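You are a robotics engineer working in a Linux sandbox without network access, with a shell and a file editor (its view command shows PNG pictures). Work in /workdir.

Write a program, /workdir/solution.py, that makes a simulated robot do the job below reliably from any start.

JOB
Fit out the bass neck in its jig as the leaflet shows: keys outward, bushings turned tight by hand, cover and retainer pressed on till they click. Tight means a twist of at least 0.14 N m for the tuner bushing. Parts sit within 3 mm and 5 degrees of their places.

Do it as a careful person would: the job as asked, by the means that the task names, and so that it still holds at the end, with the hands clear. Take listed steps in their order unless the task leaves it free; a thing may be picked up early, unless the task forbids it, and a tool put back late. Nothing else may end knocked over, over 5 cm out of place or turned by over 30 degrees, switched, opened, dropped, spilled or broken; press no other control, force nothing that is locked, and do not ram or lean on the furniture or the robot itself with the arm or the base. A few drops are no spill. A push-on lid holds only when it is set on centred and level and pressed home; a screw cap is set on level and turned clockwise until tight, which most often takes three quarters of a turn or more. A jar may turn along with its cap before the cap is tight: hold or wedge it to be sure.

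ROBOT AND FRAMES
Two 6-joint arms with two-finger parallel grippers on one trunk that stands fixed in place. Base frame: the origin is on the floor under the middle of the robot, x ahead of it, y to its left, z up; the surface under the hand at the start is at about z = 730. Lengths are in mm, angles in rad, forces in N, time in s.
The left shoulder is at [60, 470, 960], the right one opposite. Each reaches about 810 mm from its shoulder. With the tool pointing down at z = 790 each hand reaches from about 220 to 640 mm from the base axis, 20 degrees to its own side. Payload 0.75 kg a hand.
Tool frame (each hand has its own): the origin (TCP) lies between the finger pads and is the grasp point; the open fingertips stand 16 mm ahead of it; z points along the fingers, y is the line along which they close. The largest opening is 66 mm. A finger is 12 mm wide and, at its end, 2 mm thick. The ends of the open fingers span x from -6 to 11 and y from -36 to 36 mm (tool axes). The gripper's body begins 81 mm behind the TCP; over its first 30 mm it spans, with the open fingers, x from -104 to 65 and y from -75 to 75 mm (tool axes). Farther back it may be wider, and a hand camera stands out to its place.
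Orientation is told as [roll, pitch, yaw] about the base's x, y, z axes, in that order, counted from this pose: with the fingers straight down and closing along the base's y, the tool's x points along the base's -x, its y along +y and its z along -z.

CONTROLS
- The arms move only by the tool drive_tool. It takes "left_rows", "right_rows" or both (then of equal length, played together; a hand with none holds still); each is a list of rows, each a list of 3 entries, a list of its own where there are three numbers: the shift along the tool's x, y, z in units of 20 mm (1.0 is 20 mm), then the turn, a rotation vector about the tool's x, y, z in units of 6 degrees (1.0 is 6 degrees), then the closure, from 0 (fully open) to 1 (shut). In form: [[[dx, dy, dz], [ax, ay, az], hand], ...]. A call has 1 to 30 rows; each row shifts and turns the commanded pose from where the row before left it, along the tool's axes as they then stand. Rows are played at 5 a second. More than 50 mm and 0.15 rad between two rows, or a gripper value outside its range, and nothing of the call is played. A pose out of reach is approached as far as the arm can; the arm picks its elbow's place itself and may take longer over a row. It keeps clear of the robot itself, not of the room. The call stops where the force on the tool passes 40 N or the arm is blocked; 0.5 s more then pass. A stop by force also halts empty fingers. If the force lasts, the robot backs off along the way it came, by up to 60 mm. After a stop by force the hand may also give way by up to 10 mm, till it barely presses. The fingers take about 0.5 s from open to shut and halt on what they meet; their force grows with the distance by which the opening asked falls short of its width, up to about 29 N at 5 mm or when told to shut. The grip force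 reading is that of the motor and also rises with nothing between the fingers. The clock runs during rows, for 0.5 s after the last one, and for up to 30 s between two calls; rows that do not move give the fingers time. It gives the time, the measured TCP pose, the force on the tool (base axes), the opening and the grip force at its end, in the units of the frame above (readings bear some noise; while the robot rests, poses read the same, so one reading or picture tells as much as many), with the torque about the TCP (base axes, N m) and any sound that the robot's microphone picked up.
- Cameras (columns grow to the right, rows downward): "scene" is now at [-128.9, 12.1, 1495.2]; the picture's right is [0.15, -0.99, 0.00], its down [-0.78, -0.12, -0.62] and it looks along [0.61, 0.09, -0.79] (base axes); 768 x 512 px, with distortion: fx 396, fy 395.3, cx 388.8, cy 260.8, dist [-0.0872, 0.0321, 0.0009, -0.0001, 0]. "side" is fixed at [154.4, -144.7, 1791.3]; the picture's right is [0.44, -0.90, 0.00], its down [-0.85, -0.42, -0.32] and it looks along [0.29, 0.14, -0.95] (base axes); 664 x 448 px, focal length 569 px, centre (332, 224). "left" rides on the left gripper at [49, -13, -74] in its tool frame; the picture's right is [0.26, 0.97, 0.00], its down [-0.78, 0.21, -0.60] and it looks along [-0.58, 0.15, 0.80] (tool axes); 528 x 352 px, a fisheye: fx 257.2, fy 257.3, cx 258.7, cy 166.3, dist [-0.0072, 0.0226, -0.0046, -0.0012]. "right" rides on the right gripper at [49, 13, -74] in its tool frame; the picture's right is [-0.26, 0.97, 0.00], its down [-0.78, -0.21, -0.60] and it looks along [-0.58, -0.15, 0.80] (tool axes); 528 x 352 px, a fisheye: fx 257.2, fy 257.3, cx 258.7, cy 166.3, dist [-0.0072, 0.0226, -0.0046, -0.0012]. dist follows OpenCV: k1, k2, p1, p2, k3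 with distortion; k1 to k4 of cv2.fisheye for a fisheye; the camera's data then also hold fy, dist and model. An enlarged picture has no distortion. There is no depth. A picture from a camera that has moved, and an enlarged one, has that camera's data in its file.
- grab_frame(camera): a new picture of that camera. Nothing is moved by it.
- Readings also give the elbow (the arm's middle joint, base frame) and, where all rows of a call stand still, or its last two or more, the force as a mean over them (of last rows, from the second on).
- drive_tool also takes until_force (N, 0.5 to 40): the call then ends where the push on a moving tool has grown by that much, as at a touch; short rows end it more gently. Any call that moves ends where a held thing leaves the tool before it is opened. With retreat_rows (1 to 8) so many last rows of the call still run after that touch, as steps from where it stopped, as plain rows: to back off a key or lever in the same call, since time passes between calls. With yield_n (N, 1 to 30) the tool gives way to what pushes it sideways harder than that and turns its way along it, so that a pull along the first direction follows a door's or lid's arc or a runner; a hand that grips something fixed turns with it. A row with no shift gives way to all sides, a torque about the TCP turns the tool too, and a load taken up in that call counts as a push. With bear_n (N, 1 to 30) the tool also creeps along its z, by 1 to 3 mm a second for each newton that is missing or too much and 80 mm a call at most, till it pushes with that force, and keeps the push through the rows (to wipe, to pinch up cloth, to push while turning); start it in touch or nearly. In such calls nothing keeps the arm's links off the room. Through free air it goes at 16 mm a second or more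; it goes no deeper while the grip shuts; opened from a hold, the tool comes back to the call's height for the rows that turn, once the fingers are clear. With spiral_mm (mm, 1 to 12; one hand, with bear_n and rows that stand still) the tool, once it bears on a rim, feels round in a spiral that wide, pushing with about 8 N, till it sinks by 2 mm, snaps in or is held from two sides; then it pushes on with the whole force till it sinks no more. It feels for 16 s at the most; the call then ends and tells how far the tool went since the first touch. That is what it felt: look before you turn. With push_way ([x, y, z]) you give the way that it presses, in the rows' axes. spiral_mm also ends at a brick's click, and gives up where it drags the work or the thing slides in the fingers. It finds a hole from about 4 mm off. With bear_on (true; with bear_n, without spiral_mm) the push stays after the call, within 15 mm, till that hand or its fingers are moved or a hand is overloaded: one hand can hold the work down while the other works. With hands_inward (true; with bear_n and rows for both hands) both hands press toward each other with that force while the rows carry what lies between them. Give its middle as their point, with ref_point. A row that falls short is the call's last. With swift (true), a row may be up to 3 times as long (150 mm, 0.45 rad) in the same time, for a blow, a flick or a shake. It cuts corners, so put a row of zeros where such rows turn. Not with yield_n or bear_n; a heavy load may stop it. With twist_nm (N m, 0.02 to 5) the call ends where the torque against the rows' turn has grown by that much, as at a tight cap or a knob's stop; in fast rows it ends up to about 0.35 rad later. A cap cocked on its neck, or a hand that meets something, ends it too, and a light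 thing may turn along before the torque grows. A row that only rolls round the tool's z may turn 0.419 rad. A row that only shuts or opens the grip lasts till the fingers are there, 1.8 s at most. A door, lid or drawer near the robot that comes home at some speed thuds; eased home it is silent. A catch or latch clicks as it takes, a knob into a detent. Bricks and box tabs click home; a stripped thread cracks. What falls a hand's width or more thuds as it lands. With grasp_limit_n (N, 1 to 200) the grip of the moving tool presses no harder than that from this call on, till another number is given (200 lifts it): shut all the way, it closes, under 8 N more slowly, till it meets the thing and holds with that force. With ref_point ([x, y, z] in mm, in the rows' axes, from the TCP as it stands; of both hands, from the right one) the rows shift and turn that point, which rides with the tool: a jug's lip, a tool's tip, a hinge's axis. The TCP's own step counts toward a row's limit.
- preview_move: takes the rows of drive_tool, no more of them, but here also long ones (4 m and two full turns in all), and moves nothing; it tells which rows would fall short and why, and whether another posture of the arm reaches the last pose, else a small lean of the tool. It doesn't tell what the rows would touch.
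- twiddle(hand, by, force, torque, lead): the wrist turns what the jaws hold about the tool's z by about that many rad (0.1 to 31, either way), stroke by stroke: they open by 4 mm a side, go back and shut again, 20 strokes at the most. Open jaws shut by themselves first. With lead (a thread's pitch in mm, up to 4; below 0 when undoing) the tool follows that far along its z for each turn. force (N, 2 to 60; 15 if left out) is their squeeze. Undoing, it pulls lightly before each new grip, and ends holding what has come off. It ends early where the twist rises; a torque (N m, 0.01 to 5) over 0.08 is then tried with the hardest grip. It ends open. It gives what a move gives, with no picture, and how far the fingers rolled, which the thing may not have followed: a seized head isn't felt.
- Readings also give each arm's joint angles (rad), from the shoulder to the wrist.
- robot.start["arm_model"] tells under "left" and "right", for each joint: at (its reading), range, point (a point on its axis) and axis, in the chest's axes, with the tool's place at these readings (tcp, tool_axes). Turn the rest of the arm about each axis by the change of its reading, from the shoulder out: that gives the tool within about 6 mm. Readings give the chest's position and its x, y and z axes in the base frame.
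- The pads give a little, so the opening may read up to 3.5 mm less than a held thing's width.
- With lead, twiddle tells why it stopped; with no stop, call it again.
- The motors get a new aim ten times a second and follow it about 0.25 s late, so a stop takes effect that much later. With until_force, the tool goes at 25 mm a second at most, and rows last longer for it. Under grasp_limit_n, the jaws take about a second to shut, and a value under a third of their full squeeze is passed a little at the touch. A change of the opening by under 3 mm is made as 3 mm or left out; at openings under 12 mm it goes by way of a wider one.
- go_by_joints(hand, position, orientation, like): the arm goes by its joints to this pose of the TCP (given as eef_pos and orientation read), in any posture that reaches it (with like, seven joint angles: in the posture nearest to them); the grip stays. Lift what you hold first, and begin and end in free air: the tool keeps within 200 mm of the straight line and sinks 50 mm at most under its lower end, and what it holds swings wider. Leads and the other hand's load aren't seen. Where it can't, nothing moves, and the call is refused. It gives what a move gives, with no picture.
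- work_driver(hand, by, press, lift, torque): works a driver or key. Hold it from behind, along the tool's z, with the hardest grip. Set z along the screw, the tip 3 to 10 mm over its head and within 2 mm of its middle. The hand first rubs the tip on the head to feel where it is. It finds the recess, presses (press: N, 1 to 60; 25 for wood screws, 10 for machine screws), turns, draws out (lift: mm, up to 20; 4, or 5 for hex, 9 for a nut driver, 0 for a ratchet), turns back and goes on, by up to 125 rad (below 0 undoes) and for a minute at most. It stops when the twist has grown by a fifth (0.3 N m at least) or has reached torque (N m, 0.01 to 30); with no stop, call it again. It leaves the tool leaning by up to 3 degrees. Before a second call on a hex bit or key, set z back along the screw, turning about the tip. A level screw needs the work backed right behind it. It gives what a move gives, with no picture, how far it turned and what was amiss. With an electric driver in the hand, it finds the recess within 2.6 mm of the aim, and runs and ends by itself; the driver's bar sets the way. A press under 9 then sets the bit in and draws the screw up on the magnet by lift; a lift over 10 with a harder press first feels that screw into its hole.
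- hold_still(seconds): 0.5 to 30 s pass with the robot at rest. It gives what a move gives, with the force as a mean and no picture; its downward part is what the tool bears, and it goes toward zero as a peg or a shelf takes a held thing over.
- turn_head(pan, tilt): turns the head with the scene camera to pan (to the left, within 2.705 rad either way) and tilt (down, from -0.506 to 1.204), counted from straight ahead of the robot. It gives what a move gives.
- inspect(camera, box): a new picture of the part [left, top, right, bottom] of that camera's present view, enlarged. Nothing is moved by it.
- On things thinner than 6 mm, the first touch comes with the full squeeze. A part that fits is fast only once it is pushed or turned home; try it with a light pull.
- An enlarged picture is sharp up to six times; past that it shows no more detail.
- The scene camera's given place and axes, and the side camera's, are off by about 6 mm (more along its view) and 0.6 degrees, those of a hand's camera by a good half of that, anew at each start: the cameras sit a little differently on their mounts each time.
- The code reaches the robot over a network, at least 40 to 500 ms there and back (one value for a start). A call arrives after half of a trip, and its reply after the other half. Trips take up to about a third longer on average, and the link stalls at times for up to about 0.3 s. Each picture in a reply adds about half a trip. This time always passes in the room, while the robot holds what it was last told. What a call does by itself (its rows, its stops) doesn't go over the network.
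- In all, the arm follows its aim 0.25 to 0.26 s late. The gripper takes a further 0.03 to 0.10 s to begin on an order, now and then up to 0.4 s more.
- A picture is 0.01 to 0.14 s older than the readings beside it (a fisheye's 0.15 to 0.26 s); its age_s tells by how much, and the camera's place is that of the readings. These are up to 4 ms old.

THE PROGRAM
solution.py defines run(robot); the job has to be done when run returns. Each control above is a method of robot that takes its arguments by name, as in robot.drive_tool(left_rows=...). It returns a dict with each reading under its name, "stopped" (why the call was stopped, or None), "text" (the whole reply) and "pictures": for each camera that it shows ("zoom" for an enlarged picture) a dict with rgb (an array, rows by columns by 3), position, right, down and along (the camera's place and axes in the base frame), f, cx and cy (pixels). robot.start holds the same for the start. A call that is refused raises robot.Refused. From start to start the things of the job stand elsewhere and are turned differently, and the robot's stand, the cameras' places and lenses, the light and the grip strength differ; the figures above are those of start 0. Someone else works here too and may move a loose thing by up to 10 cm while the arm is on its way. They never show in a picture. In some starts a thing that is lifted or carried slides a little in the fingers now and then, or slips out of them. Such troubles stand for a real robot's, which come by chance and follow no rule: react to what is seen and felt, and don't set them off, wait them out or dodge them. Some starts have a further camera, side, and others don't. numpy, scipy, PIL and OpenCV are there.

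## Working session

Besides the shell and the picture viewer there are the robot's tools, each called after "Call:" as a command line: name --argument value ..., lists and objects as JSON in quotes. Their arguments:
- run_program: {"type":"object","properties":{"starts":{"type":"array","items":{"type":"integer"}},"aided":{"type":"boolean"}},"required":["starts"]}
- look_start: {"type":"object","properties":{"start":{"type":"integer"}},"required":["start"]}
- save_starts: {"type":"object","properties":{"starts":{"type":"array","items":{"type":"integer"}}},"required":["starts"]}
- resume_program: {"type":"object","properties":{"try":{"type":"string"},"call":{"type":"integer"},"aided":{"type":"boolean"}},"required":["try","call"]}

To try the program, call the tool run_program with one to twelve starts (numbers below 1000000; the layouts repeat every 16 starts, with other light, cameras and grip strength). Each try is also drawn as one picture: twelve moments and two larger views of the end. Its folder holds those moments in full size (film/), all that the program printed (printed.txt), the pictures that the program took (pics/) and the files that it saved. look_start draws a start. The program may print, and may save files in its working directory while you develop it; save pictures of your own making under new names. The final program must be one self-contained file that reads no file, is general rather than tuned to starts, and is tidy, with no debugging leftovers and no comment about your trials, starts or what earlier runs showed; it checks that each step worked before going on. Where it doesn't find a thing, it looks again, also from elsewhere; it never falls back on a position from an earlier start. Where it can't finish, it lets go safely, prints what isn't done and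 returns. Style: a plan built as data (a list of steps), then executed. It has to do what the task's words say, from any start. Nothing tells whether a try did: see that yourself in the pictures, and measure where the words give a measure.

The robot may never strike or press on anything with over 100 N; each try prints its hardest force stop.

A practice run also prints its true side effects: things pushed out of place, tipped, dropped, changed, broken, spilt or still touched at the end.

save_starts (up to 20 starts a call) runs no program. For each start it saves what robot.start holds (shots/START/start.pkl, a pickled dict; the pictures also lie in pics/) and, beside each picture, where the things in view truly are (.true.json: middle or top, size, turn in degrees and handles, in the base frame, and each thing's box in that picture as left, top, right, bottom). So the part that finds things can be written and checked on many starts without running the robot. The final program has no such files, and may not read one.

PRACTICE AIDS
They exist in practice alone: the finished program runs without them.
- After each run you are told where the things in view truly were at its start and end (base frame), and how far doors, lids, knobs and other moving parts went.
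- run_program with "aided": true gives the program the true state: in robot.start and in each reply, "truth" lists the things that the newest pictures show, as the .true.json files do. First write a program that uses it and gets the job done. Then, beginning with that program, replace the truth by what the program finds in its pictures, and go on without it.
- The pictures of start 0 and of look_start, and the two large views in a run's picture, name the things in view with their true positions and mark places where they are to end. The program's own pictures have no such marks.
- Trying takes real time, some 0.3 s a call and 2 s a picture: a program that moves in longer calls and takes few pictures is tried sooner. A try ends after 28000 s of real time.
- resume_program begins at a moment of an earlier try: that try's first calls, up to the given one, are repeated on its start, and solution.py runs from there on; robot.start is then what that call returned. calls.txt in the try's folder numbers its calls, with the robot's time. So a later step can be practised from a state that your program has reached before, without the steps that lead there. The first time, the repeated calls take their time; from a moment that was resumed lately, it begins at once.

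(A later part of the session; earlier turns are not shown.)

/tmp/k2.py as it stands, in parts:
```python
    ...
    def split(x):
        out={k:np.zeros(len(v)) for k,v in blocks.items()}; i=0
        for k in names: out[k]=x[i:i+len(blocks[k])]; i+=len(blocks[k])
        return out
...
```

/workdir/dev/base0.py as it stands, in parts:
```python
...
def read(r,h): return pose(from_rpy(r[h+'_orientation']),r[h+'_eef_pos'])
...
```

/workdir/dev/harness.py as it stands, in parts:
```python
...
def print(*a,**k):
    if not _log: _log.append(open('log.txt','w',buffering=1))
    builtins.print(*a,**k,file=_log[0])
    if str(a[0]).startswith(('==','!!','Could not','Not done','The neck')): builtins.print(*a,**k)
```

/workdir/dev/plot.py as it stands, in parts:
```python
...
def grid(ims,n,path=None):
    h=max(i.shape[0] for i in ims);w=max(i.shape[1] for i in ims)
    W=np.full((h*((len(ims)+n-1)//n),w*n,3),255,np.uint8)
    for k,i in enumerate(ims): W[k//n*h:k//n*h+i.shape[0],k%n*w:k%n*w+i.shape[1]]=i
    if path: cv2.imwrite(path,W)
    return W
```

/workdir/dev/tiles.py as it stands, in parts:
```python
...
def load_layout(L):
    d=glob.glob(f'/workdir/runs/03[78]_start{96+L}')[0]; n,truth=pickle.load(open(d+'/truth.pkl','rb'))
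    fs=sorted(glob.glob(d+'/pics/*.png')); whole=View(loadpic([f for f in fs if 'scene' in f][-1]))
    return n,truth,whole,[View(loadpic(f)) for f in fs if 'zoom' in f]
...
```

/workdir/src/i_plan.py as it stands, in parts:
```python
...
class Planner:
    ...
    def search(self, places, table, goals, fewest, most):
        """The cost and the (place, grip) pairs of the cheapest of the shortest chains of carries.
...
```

View /workdir/runs/064_start523/film.png

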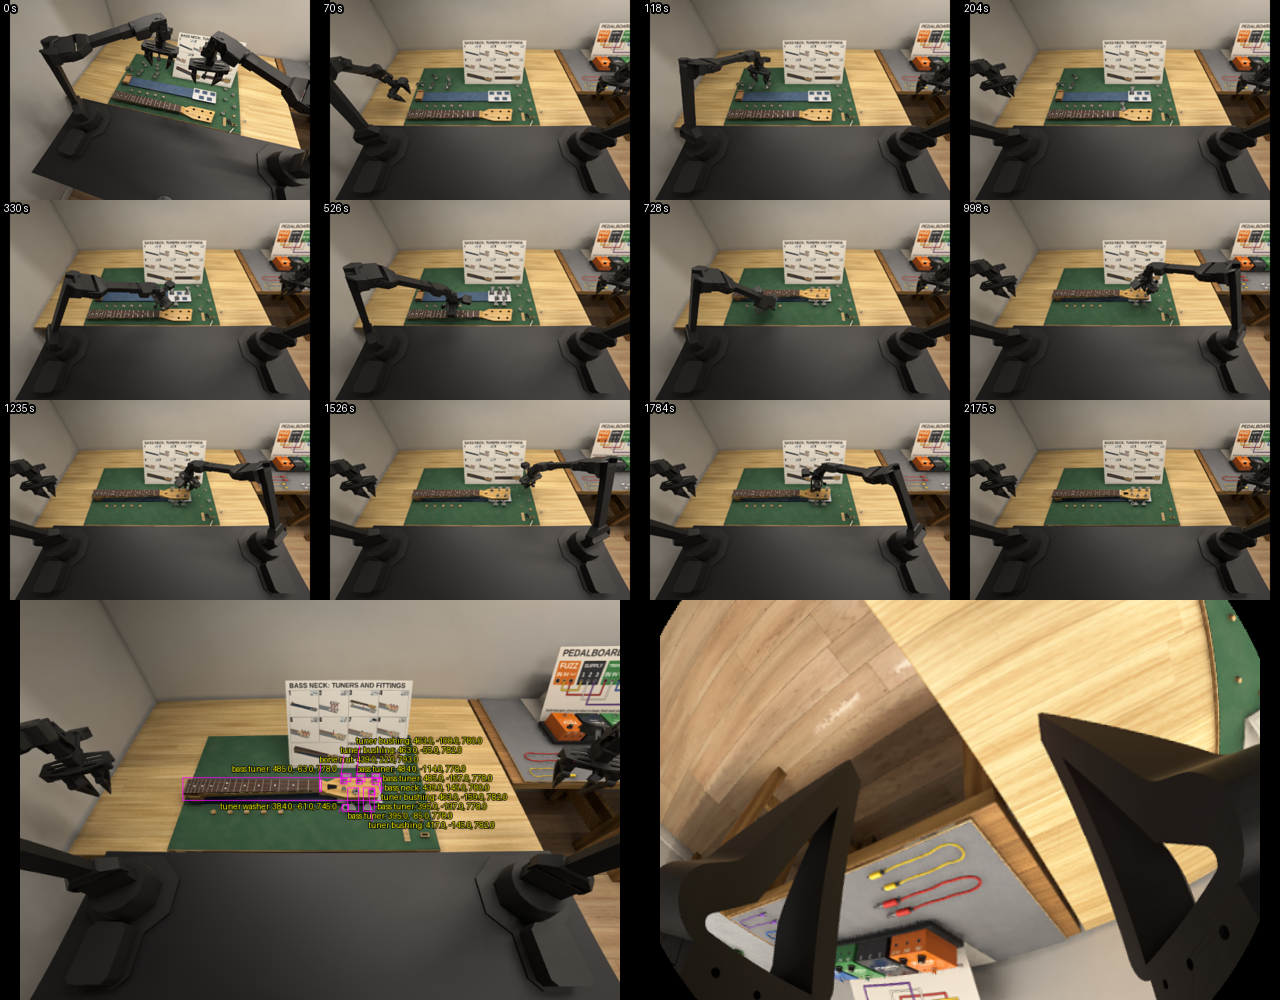

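```bash
cd /workdir; ls runs/064_start523/pics | grep png | tr '\n' ' ' | cut -c1-900; echo; cat runs/064_start523/pics/$(ls runs/064_start523/pics | grep json | sed -n 150p); grep -c "inspect\|grab_frame" runs/064_start523/calls.txt; awk 'NF>4' runs/064_start523/calls.txt | head; cat dev/raw; cat dev/plot.py | head -20
```

```text
000_left.png 000_right.png 000_scene.png 000_side.png 005_scene.png 006_zoom.png 007_zoom.png 008_zoom.png 009_zoom.png 010_zoom.png 011_zoom.png 012_zoom.png 013_zoom.png 014_zoom.png 015_zoom.png 016_zoom.png 017_zoom.png 018_zoom.png 019_zoom.png 020_zoom.png 021_zoom.png 022_zoom.png 023_zoom.png 024_zoom.png 026_zoom.png 027_zoom.png 028_zoom.png 029_zoom.png 030_zoom.png 033_zoom.png 035_left.png 038_left.png 040_zoom.png 043_zoom.png 046_zoom.png 048_zoom.png 051_zoom.png 053_zoom.png 058_right.png 061_right.png 063_zoom.png 066_zoom.png 069_zoom.png 071_zoom.png 074_zoom.png 079_zoom.png 082_zoom.png 087_zoom.png 091_zoom.png 094_zoom.png 098_zoom.png 105_zoom.png 108_zoom.png 110_zoom.png 113_zoom.png 117_zoom.png 120_zoom.png 124_zoom.png 129_zoom.png 131_zoom.png 136_zoom.png 138_zoom.png 142_zoom.png 148_zoom.png 153_zoom.png 155_zoom.png 160_zoom.png 164_zoom.png 168_zoom.pn

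{"position": [293.7, 380.4, 913.7], "right": [-0.0673, 0.9977, 0.0089], "down": [0.8895, 0.056, 0.4533], "along": [0.4518, 0.0384, -0.8913], "f": 525.6, "cx": 312.0, "cy": 294.8, "age_s": 0.243}247
#!/usr/bin/env python
# raw RUN n1,n2,... [cols] [crop x0,y0,x1,y1] [size]: raw hand pictures -> /tmp/a.png
import sys,pickle,glob,cv2,numpy as np
exec(open('/workdir/dev/plot.py').read())
d=sorted(glob.glob('/workdir/runs/'+sys.argv[1]+'*'))[0]; ims=[]
for n in sys.argv[2].split(','):
    im=cv2.imdecode(pickle.load(open(f'{d}/view_{int(n):04d}.pkl','rb'))['pic']['rgb'],1)[...,::-1].copy()
    if len(sys.argv)>4: x0,y0,x1,y1=map(int,sys.argv[4].split(',')); im=im[y0:y1,x0:x1]
    s=int(sys.argv[5]) if len(sys.argv)>5 else 400
    im=cv2.resize(im,(s*im.shape[1]//im.shape[0],s),interpolation=cv2.INTER_AREA); cv2.putText(im,n,(3,14),0,.5,(0,255,255)); ims.append(im)
grid(ims,int(sys.argv[3]) if len(sys.argv)>3 else 3,'/tmp/a.png')
import numpy as np, cv2
COL=[(0,0,255),(0,160,0),(255,0,0),(0,160,220),(200,0,200),(160,160,0),(0,0,0)]
def panel(series,title='',w=420,h=280,pts=True,lines=True):
    im=np.full((h,w,3),255,np.uint8)
    X=np.concatenate([np.asarray(s[0],float) for s in series]);Y=np.concatenate([np.asarray(s[1],float) for s in series])
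    x0,x1,y0,y1=np.nanmin(X),np.nanmax(X),np.nanmin(Y),np.nanmax(Y)
    if x1==x0:x1+=1
    if y1==y0:y1+=1
    f=lambda x,y:(int(45+(x-x0)/(x1-x0)*(w-55)),int(h-20-(y-y0)/(y1-y0)*(h-40)))
    def ticks(a,b):
        s=10**np.floor(np.log10((b-a)/4)); s*=[k for k in(1,2,5,10) if (b-a)/(s*k)<9][0]
        return np.arange(np.ceil(a/s)*s,b+1e-9,s)
    for t in ticks(x0,x1): cv2.line(im,f(t,y0),f(t,y1),(225,)*3); cv2.putText(im,f'{t:.4g}',(f(t,y0)[0]-10,h-5),0,.35,(0,0,0))
    for t in ticks(y0,y1): cv2.line(im,f(x0,t),f(x1,t),(225,)*3); cv2.putText(im,f'{round(t,6):.4g}',(2,f(x0,t)[1]+3),0,.35,(0,0,0))
    for k,s in enumerate(series):
        P=np.array([f(x,y) for x,y in zip(s[0],s[1]) if np.isfinite(x+y)])
        if lines: cv2.polylines(im,[P],False,COL[k%7],1,cv2.LINE_AA)
        if pts:
            for p in P: cv2.circle(im,tuple(map(int,p)),2,COL[k%7],-1)
    cv2.putText(im,title,(50,13),0,.45,(0,0,0))
```

```bash
cd /workdir; cat > dev/pv <<'E'
#!/usr/bin/env python
# pv RUN a b [cols size] | pv RUN n1,n2 : raw pictures of a tidy run by call number -> /tmp/a.png ; pv RUN list a b
import sys,glob,cv2,re,json,numpy as np
exec(open('/workdir/dev/plot.py').read())
d=sorted(glob.glob("/workdir/runs/"+sys.argv[1]+"*"))[0]; a=sys.argv[2:]
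calls=[l.split() for l in open(d+'/calls.txt')]; pc=[(int(c[0]),float(c[1])) for c in calls if c[3] in('inspect','grab_frame')]
fs=sorted([f for f in glob.glob(d+'/pics/*.png') if '/000_' not in f],key=lambda f:int(re.findall(r'pics/(\d+)',f)[0])); assert len(fs)==len(pc),(len(fs),len(pc))
P={n:(t,f) for (n,t),f in zip(pc,fs)}
if a[0]=='list':
    for n,(t,f) in P.items():
        if int(a[1])<=n<=int(a[2]): j=json.load(open(f[:-3]+'json')); print(n,t,f.split('/')[-1],j['position'])
    sys.exit()
if ',' in a[0]: ns=[int(x) for x in a[0].split(',') if x]; a=[0,0]+a[1:]
else: ns=[n for n in P if int(a[0])<=n<=int(a[1])]
cols=int(a[2]) if len(a)>2 else 6; size=int(a[3]) if len(a)>3 else 260; ims=[]
for n in ns[:48]:
    im=cv2.imread(P[n][1]); im=cv2.resize(im,(size,size*im.shape[0]//im.shape[1]),interpolation=cv2.INTER_AREA); cv2.putText(im,f'{n} {P[n][0]:.0f}s',(3,14),0,.5,(0,255,255)); ims.append(im)
grid(ims,min(cols,len(ims)),'/tmp/a.png'); print(ns)
E
chmod +x dev/pv; dev/pv 064_start523 380 490 6 250
```

```text
[381, 385, 388, 392, 399, 401, 403, 406, 410, 413, 417, 421, 423, 426, 432, 438, 445, 447, 449, 451, 453, 458, 461, 465, 471, 473, 475, 478, 482, 484, 486]
```

View /tmp/a.png

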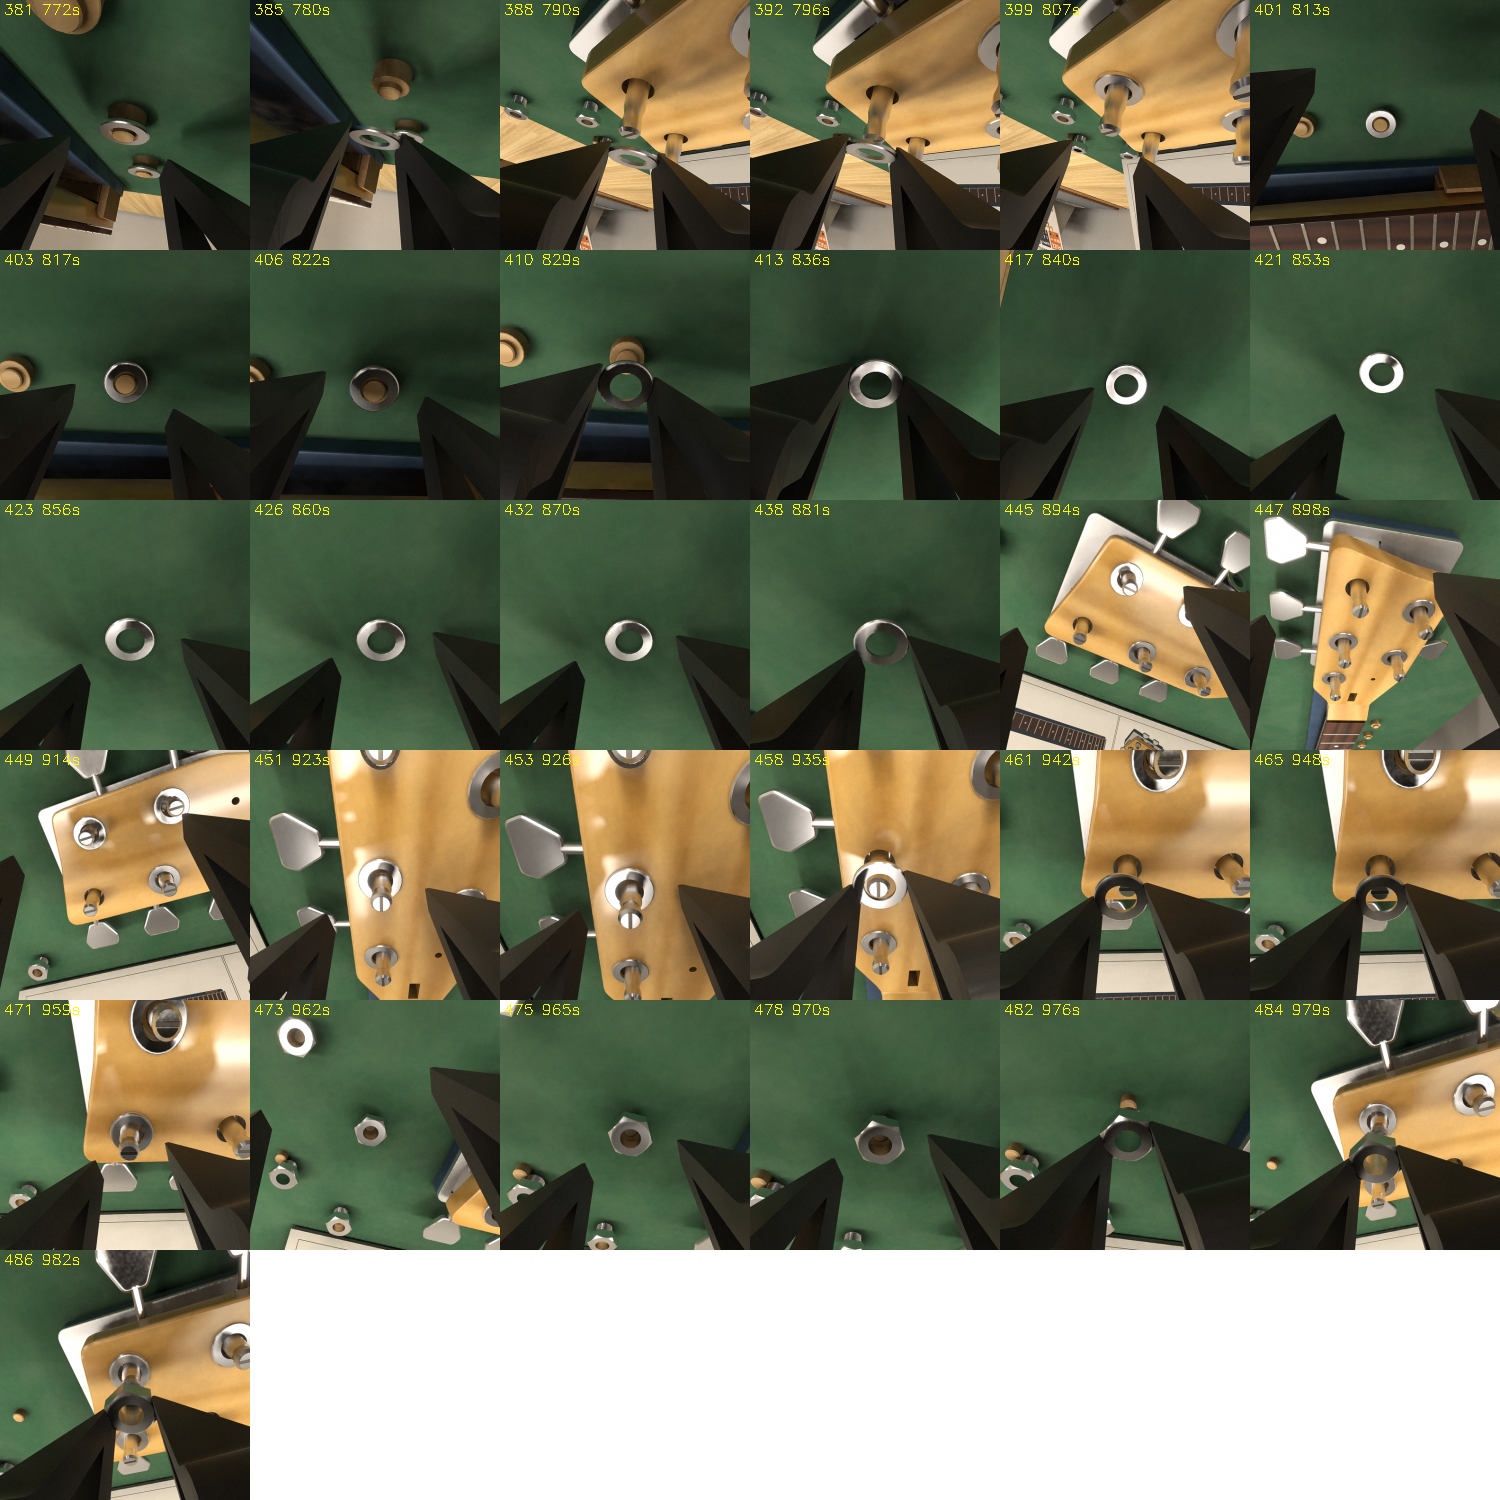

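```bash
cd /workdir; dev/pv 064_start524 list 380 900 | awk '{printf "%s:%s%s%s ", $1,$4,$5,$6} NR%6==0{print ""}' | cut -c1-220; dev/pv 064_start524 560 720 8 200
```

```text
381:[449.1,137.6,822.4] 385:[447.2,138.7,831.0] 388:[376.5,54.0,813.4] 392:[377.1,53.0,833.1] 396:[380.5,-19.0,826.0] 400:[382.5,-19.7,814.1] 
404:[382.6,-19.5,823.1] 407:[496.2,-213.3,878.5] 409:[496.7,-214.6,871.1] 415:[495.4,-214.9,873.2] 419:[436.9,192.3,903.7] 421:[465.3,209.6,837.9] 
425:[465.2,213.4,823.7] 429:[466.0,213.1,830.8] 432:[377.6,55.7,816.0] 436:[379.2,53.7,837.9] 441:[443.6,20.1,867.2] 445:[444.8,21.1,854.5] 
456:[367.8,82.7,884.2] 460:[448.8,29.5,862.0] 463:[449.8,29.2,849.1] 468:[444.0,31.0,862.8] 472:[610.7,-261.8,923.0] 476:[613.5,-262.3,912.6] 
482:[614.6,-262.2,914.4] 487:[434.7,241.9,899.3] 489:[466.0,266.8,840.0] 492:[463.9,265.6,824.0] 496:[462.0,266.0,836.2] 499:[377.1,57.2,819.6] 
503:[378.1,56.0,835.4] 507:[357.0,19.7,816.9] 511:[357.4,19.9,801.0] 515:[357.9,21.3,809.3] 518:[529.4,-188.7,865.9] 520:[527.9,-188.8,858.5] 
526:[528.9,-188.2,862.5] 530:[430.0,291.7,901.8] 532:[455.4,224.3,841.1] 536:[455.4,223.7,825.6] 540:[455.2,222.0,836.9] 543:[378.0,55.4,821.2] 
547:[378.1,55.1,834.8] 551:[425.7,-52.7,818.8] 554:[427.5,-52.3,805.6] 562:[365.7,79.4,885.8] 566:[447.1,18.9,861.7] 570:[449.5,22.3,846.2] 
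580:[367.0,84.5,883.6] 584:[382.7,-15.0,827.2] 588:[380.3,-15.1,810.6] 598:[363.4,82.0,884.4] 603:[430.1,27.3,870.7] 606:[427.5,26.1,855.4] 
610:[427.7,26.3,864.7] 613:[595.6,-156.5,920.7] 617:[598.9,-150.1,917.6] 637:[365.0,87.7,887.1] 641:[412.0,-41.3,814.8] 645:[409.3,-43.1,798.9] 
653:[364.8,89.3,885.3] 657:[381.7,-6.8,825.0] 661:[379.8,-4.3,812.5] 672:[360.6,98.4,885.0] 677:[433.2,35.9,867.0] 679:[434.8,36.5,854.3] 
689:[365.4,101.5,883.5] 693:[408.3,-23.4,810.4] 695:[409.0,-24.0,799.1] 702:[450.3,45.6,878.1] 704:[387.2,10.9,824.9] 708:[388.1,9.8,808.3] 
716:[369.0,114.4,887.7] 720:[453.1,59.0,862.6] 724:[451.8,59.0,849.9] 728:[449.4,57.0,857.8] 732:[596.4,-159.6,920.4] 736:[601.6,-159.0,913.5] 
742:[601.0,-158.8,915.8] 745:[481.2,-321.8,851.7] 749:[479.2,-322.6,836.1] 753:[482.4,-321.8,847.3] 755:[504.4,-228.3,897.1] 759:[506.2,-227.5,892.0] 
765:[505.2,-227.0,893.8] 774:[503.0,-226.9,887.8] 812:[500.4,-260.9,890.5] 815:[512.8,-348.6,899.7] 817:[529.1,-362.0,844.8] 820:[528.2,-364.2,830.6] 
824:[528.4,-365.8,842.4] 826:[495.6,-177.3,897.7] 830:[496.7,-176.3,887.9] 836:[497.1,-177.3,892.1] 846:[519.8,-243.3,882.2] 883:[504.3,-215.4,888.5] 
886:[408.3,-341.6,901.3] 888:[453.6,-396.0,848.0] 890:[453.3,-394.9,832.0] 894:[452.5,-395.1,845.5] 896:[545.5,-240.8,898.7] 900:[545.3,-240.4,887.1] 
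[562, 566, 570, 580, 584, 588, 598, 603, 606, 610, 613, 617, 637, 641, 645, 653, 657, 661, 672, 677, 679, 689, 693, 695, 702, 704, 708, 716, 720]
```

View /tmp/a.png

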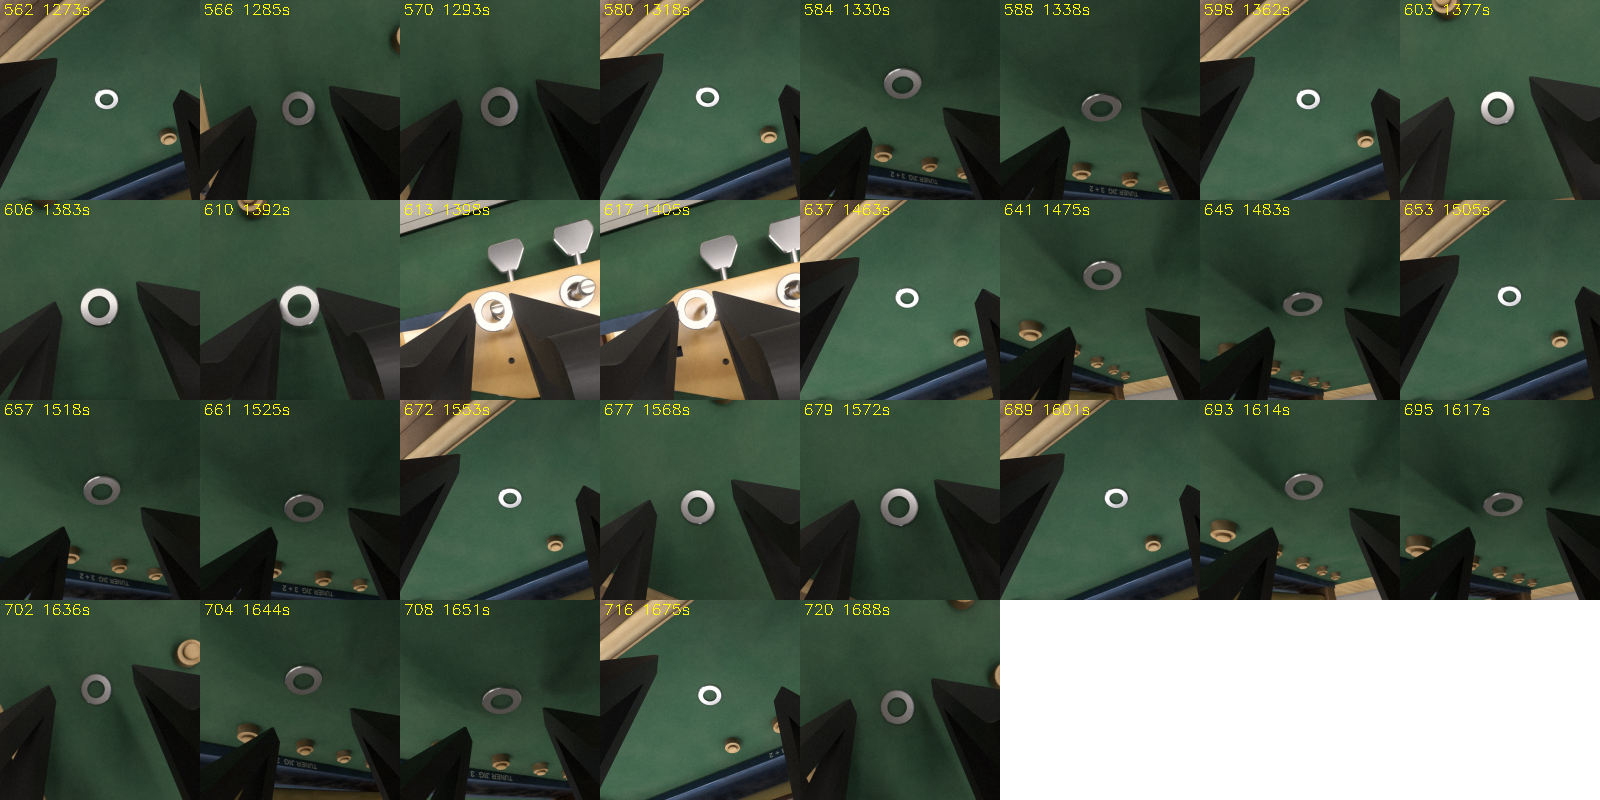

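```bash
cd /workdir; cat > dev/wp.py <<'E'
import re,glob,sys
for f in sorted(sum([glob.glob('/workdir/runs/'+p+'/log.txt') for p in sys.argv[1:]],[])):
    L=open(f).read().split('\n')
    for i,l in enumerate(L):
        m=re.search(r'plan washer (\w+) final=(\w+) from \[(.*?)\] to \[(.*?)\] tilt (\S+) (\S+) st \[(\d+), (\d+)\].* d=(\S+)',l)
        if not m: continue
        z=float(m[3].split()[2])
        if 6<z<10: continue
        seq=[]
        for k in L[i+1:]:
            if 'plan ' in k or k.startswith('####'): break
            seq.append(k)
        g=next((j for j,k in enumerate(seq) if 'grip 0' in k),None)
        if g is None: continue
        pushes=[re.search(r'push \[(.*?)\] F \[(.*?)\]',k) for k in seq[:g] if 'push' in k][-2:]
        ps=' '.join('z%.1f/F%.0f'%(float(p[1].split()[2]),float(p[2].split()[2])) for p in pushes)
        out=next((k.split(': ')[1][:22]+k.split(': ')[2][:14] if len(k.split(': '))>2 else k.split(': ')[1][:40] for k in seq if k.startswith('Could')),'ok')
        look=next((re.search(r'washer:\S+( d\[.*?\])?',k)[0] for k in seq[g:] if 'washer:' in k),'')
        print(f.split('/')[-2][-3:],m[1][0],'z%.0f'%z,'t'+m[5],'st'+m[7],ps,'w',seq[g].split('->')[1].strip(),look,'|',out)
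E
python3 dev/wp.py '061*' '056*' '058*' '057*' '060*'
```

```text
400 r z0 t20 st499 z1.6/F1 w 20.6 8.0 washer:0.86/548 d[0.24 0.18 0.59 | 1.0 0.1 -1.3] | ok
400 r z0 t20 st533 z1.2/F7 w 20.6 6.7 washer:0.82/542 d[0.02 -0.33 0.39 | -0.9 -0.4 1.9] | ok
400 r z0 t-25 st514 z1.8/F2 w 21.0 6.0 washer:0.80/584 d[0.14 0.47 0.72 | 0.4 -0.3 0.3] | stopped in row 29 (rigthe held thing
400 r z42 t22 st532 z1.5/F5 w 20.6 7.4 washer:0.69/287'] | stopped in row 4 (righthe held thing
400 r z42 t26 st529 z2.0/F3 w 20.6 6.9 washer:0.85/534 d[0.40 -0.07 0.64 | -0.2 0.2 0.4] | ok
400 r z0 t30 st510 z2.3/F2 w 20.6 6.8 washer:0.78/529 d[0.37 0.06 0.73 | -0.4 -0.7 1.2] | ok
401 r z43 t6 st493 z1.2/F10 w 20.7 8.3 washer:0.73/599 d[0.14 0.67 0.30 | -0.8 0.6 -1.6] | ok
401 r z1 t-2 st308 z-0.1/F-1 w 21.1 7.0 washer:0.62/256'] | stopped in row 4 (righthe held thing
401 r z1 t-8 st315 z0.9/F-1 w 0.0 11.6 washer:0.72/433'] | the fingers did not close on the washer.
401 r z1 t-4 st302 z0.3/F9 w 30.0 3.7 washer:0.73/414'] | the fingers did not close on the washer.
403 r z0 t10 st495 z1.8/F9 z2.5/F6 w 21.0 5.6 washer:0.74/651 d[0.94 1.34 0.73 | 1.8 -0.8 -0.2] | ok
404 r z0 t25 st548 z1.1/F7 w 20.8 6.2 washer:0.77/499 d[0.37 0.44 0.76 | 0.6 -0.2 -0.4] | ok
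404 r z0 t-30 st532 z2.0/F10 w 20.8 7.0 washer:0.77/545 d[-0.99 -0.47 0.15 | 0.5 0.1 -0.8] | ok
404 r z0 t-30 st534 z2.2/F6 w 20.8 7.5 washer:0.75/548 d[-0.07 -0.60 0.63 | 0.5 -1.4 1.6] | ok
404 r z0 t35 st543 z0.8/F7 w 21.1 3.5 washer:0.81/455 d[-0.86 -0.45 -0.61 | -0.0 0.0 -0.0] | ok
406 r z0 t15 st502 z1.6/F13 z2.2/F2 w 21.4 6.7 washer:0.83/623 d[0.63 0.69 1.14 | 0.5 -0.4 0.1] | ok
406 r z0 t20 st518 z1.4/F9 w 20.7 7.5 washer:0.83/575 | ok
406 r z0 t20 st538 z1.7/F8 w 20.9 5.5 washer:0.82/580 | ok
407 r z-0 t14 st354 z1.6/F17 z1.4/F14 w 8.0 4.0 washer:0.64/281'] | the fingers did not close on the washer.
408 r z0 t20 st492 z2.5/F14 z2.0/F13 w 21.0 6.4 washer:0.82/595 | ok
413 r z0 t15 st504 z1.4/F12 z1.6/F13 w 20.9 7.8 washer:0.68/213'] | stopped in row 4 (righthe held thing
413 r z0 t11 st525 z1.7/F6 w 29.2 2.3 washer:0.77/412'] | the fingers did not close on the washer.
413 r z0 t11 st526 z1.2/F10 w 20.9 6.3 washer:0.70/238'] | stopped in row 4 (righthe held thing
413 r z0 t-16 st498 z1.4/F5 w 20.7 7.5 washer:0.70/247'] | stopped in row 4 (righthe held thing
414 r z0 t20 st493 z1.6/F12 w 20.9 6.8 washer:0.88/563 | ok
432 r z0 t20 st500 z1.3/F8 w 20.7 10.0 washer:0.85/593 d[0.14 0.58 0.42 | 1.1 -0.0 -1.3] | ok
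432 r z0 t20 st532 z1.4/F11 w 20.7 9.6 washer:0.82/593 | ok
432 r z0 t-25 st514 z2.3/F1 z2.9/F11 w 20.7 10.0 washer:0.73/314'] | stopped in row 6 (righthe held thing
432 r z1 t26 st520 z2.1/F2 z2.5/F9 w 20.7 9.3 washer:0.79/593 | ok
432 r z0 t-25 st519 z2.2/F2 z2.7/F9 w 20.7 9.4 washer:0.77/645 d[0.58 0.43 0.58 | 0.5 1.0 -1.9] | ok
435 r z0 t10 st494 z1.0/F10 z1.0/F12 w 20.8 9.6 washer:0.68/584 d[0.25 0.50 0.21 | 0.2 0.3 -1.5] | ok
436 r z0 t25 st547 z1.6/F8 w 20.7 9.9 washer:0.81/554 d[-0.36 -0.84 -0.24 | 0.7 -0.2 -0.5] | ok
436 r z0 t-30 st532 z2.4/F8 w 19.6 10.1 washer:0.83/150'] | stopped in row 1 (righthe held thing
436 r z0 t-30 st537 z2.3/F7 w 20.7 9.8 washer:0.77/618 d[-0.01 0.24 0.82 | 0.2 2.0 -1.9] | ok
436 r z0 t35 st542 z2.2/F4 w 20.7 10.0 washer:0.82/491 | ok
436 r z0 t40 st531 z1.9/F5 w 20.7 9.5 washer:0.84/474 | stopped in row 12 (rigthe held thing
438 r z0 t15 st503 z1.7/F2 z2.4/F10 w 20.9 10.6 washer:0.83/540 | ok
438 r z0 t20 st519 z1.8/F9 w 20.7 11.5 washer:0.84/518 d[0.50 0.66 0.69 | 0.3 -0.8 1.3] | ok
438 r z0 t20 st540 z2.0/F8 w 20.4 11.2 washer:0.76/528 d[0.23 0.10 0.64 | 2.7 -1.1 3.6] | ok
440 r z0 t25 st550 z1.6/F7 w 20.4 11.5 washer:0.78/620 | ok
444 r z0 t30 st529 z2.3/F2 z2.9/F9 w 20.7 12.0 washer:0.77/520 d[0.15 -0.13 0.49 | 0.4 0.8 -1.4] | ok
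444 r z0 t-30 st532 z2.5/F9 w 20.7 11.7 washer:0.80/600 d[0.44 1.30 1.01 | -0.2 -0.6 0.9] | ok
444 r z0 t-30 st533 z2.5/F4 w 19.8 10.9 washer:0.68/223'] | stopped in row 3 (righthe held thing
444 r z0 t31 st552 z2.0/F9 w 20.7 11.3 washer:0.82/510 | stopped in row 9 (righthe held thing
444 r z0 t45 st521 z1.7/F5 w 20.7 11.3 washer:0.87/437 | ok
445 r z0 t15 st502 z2.1/F10 w 20.9 9.7 washer:0.82/597 d[0.20 0.58 0.43 | 0.6 -0.5 0.2] | ok
445 r z0 t15 st518 z1.6/F8 w 20.9 9.8 washer:0.71/610 | ok
445 r z0 t20 st520 z2.1/F12 w 20.9 10.3 washer:0.78/591 d[0.15 0.58 0.67 | 1.3 0.7 -3.0] | ok
446 r z0 t20 st493 z1.9/F9 w 20.7 9.7 washer:0.76/557 d[0.43 0.55 0.51 | 0.9 -0.4 -0.6] | ok
```

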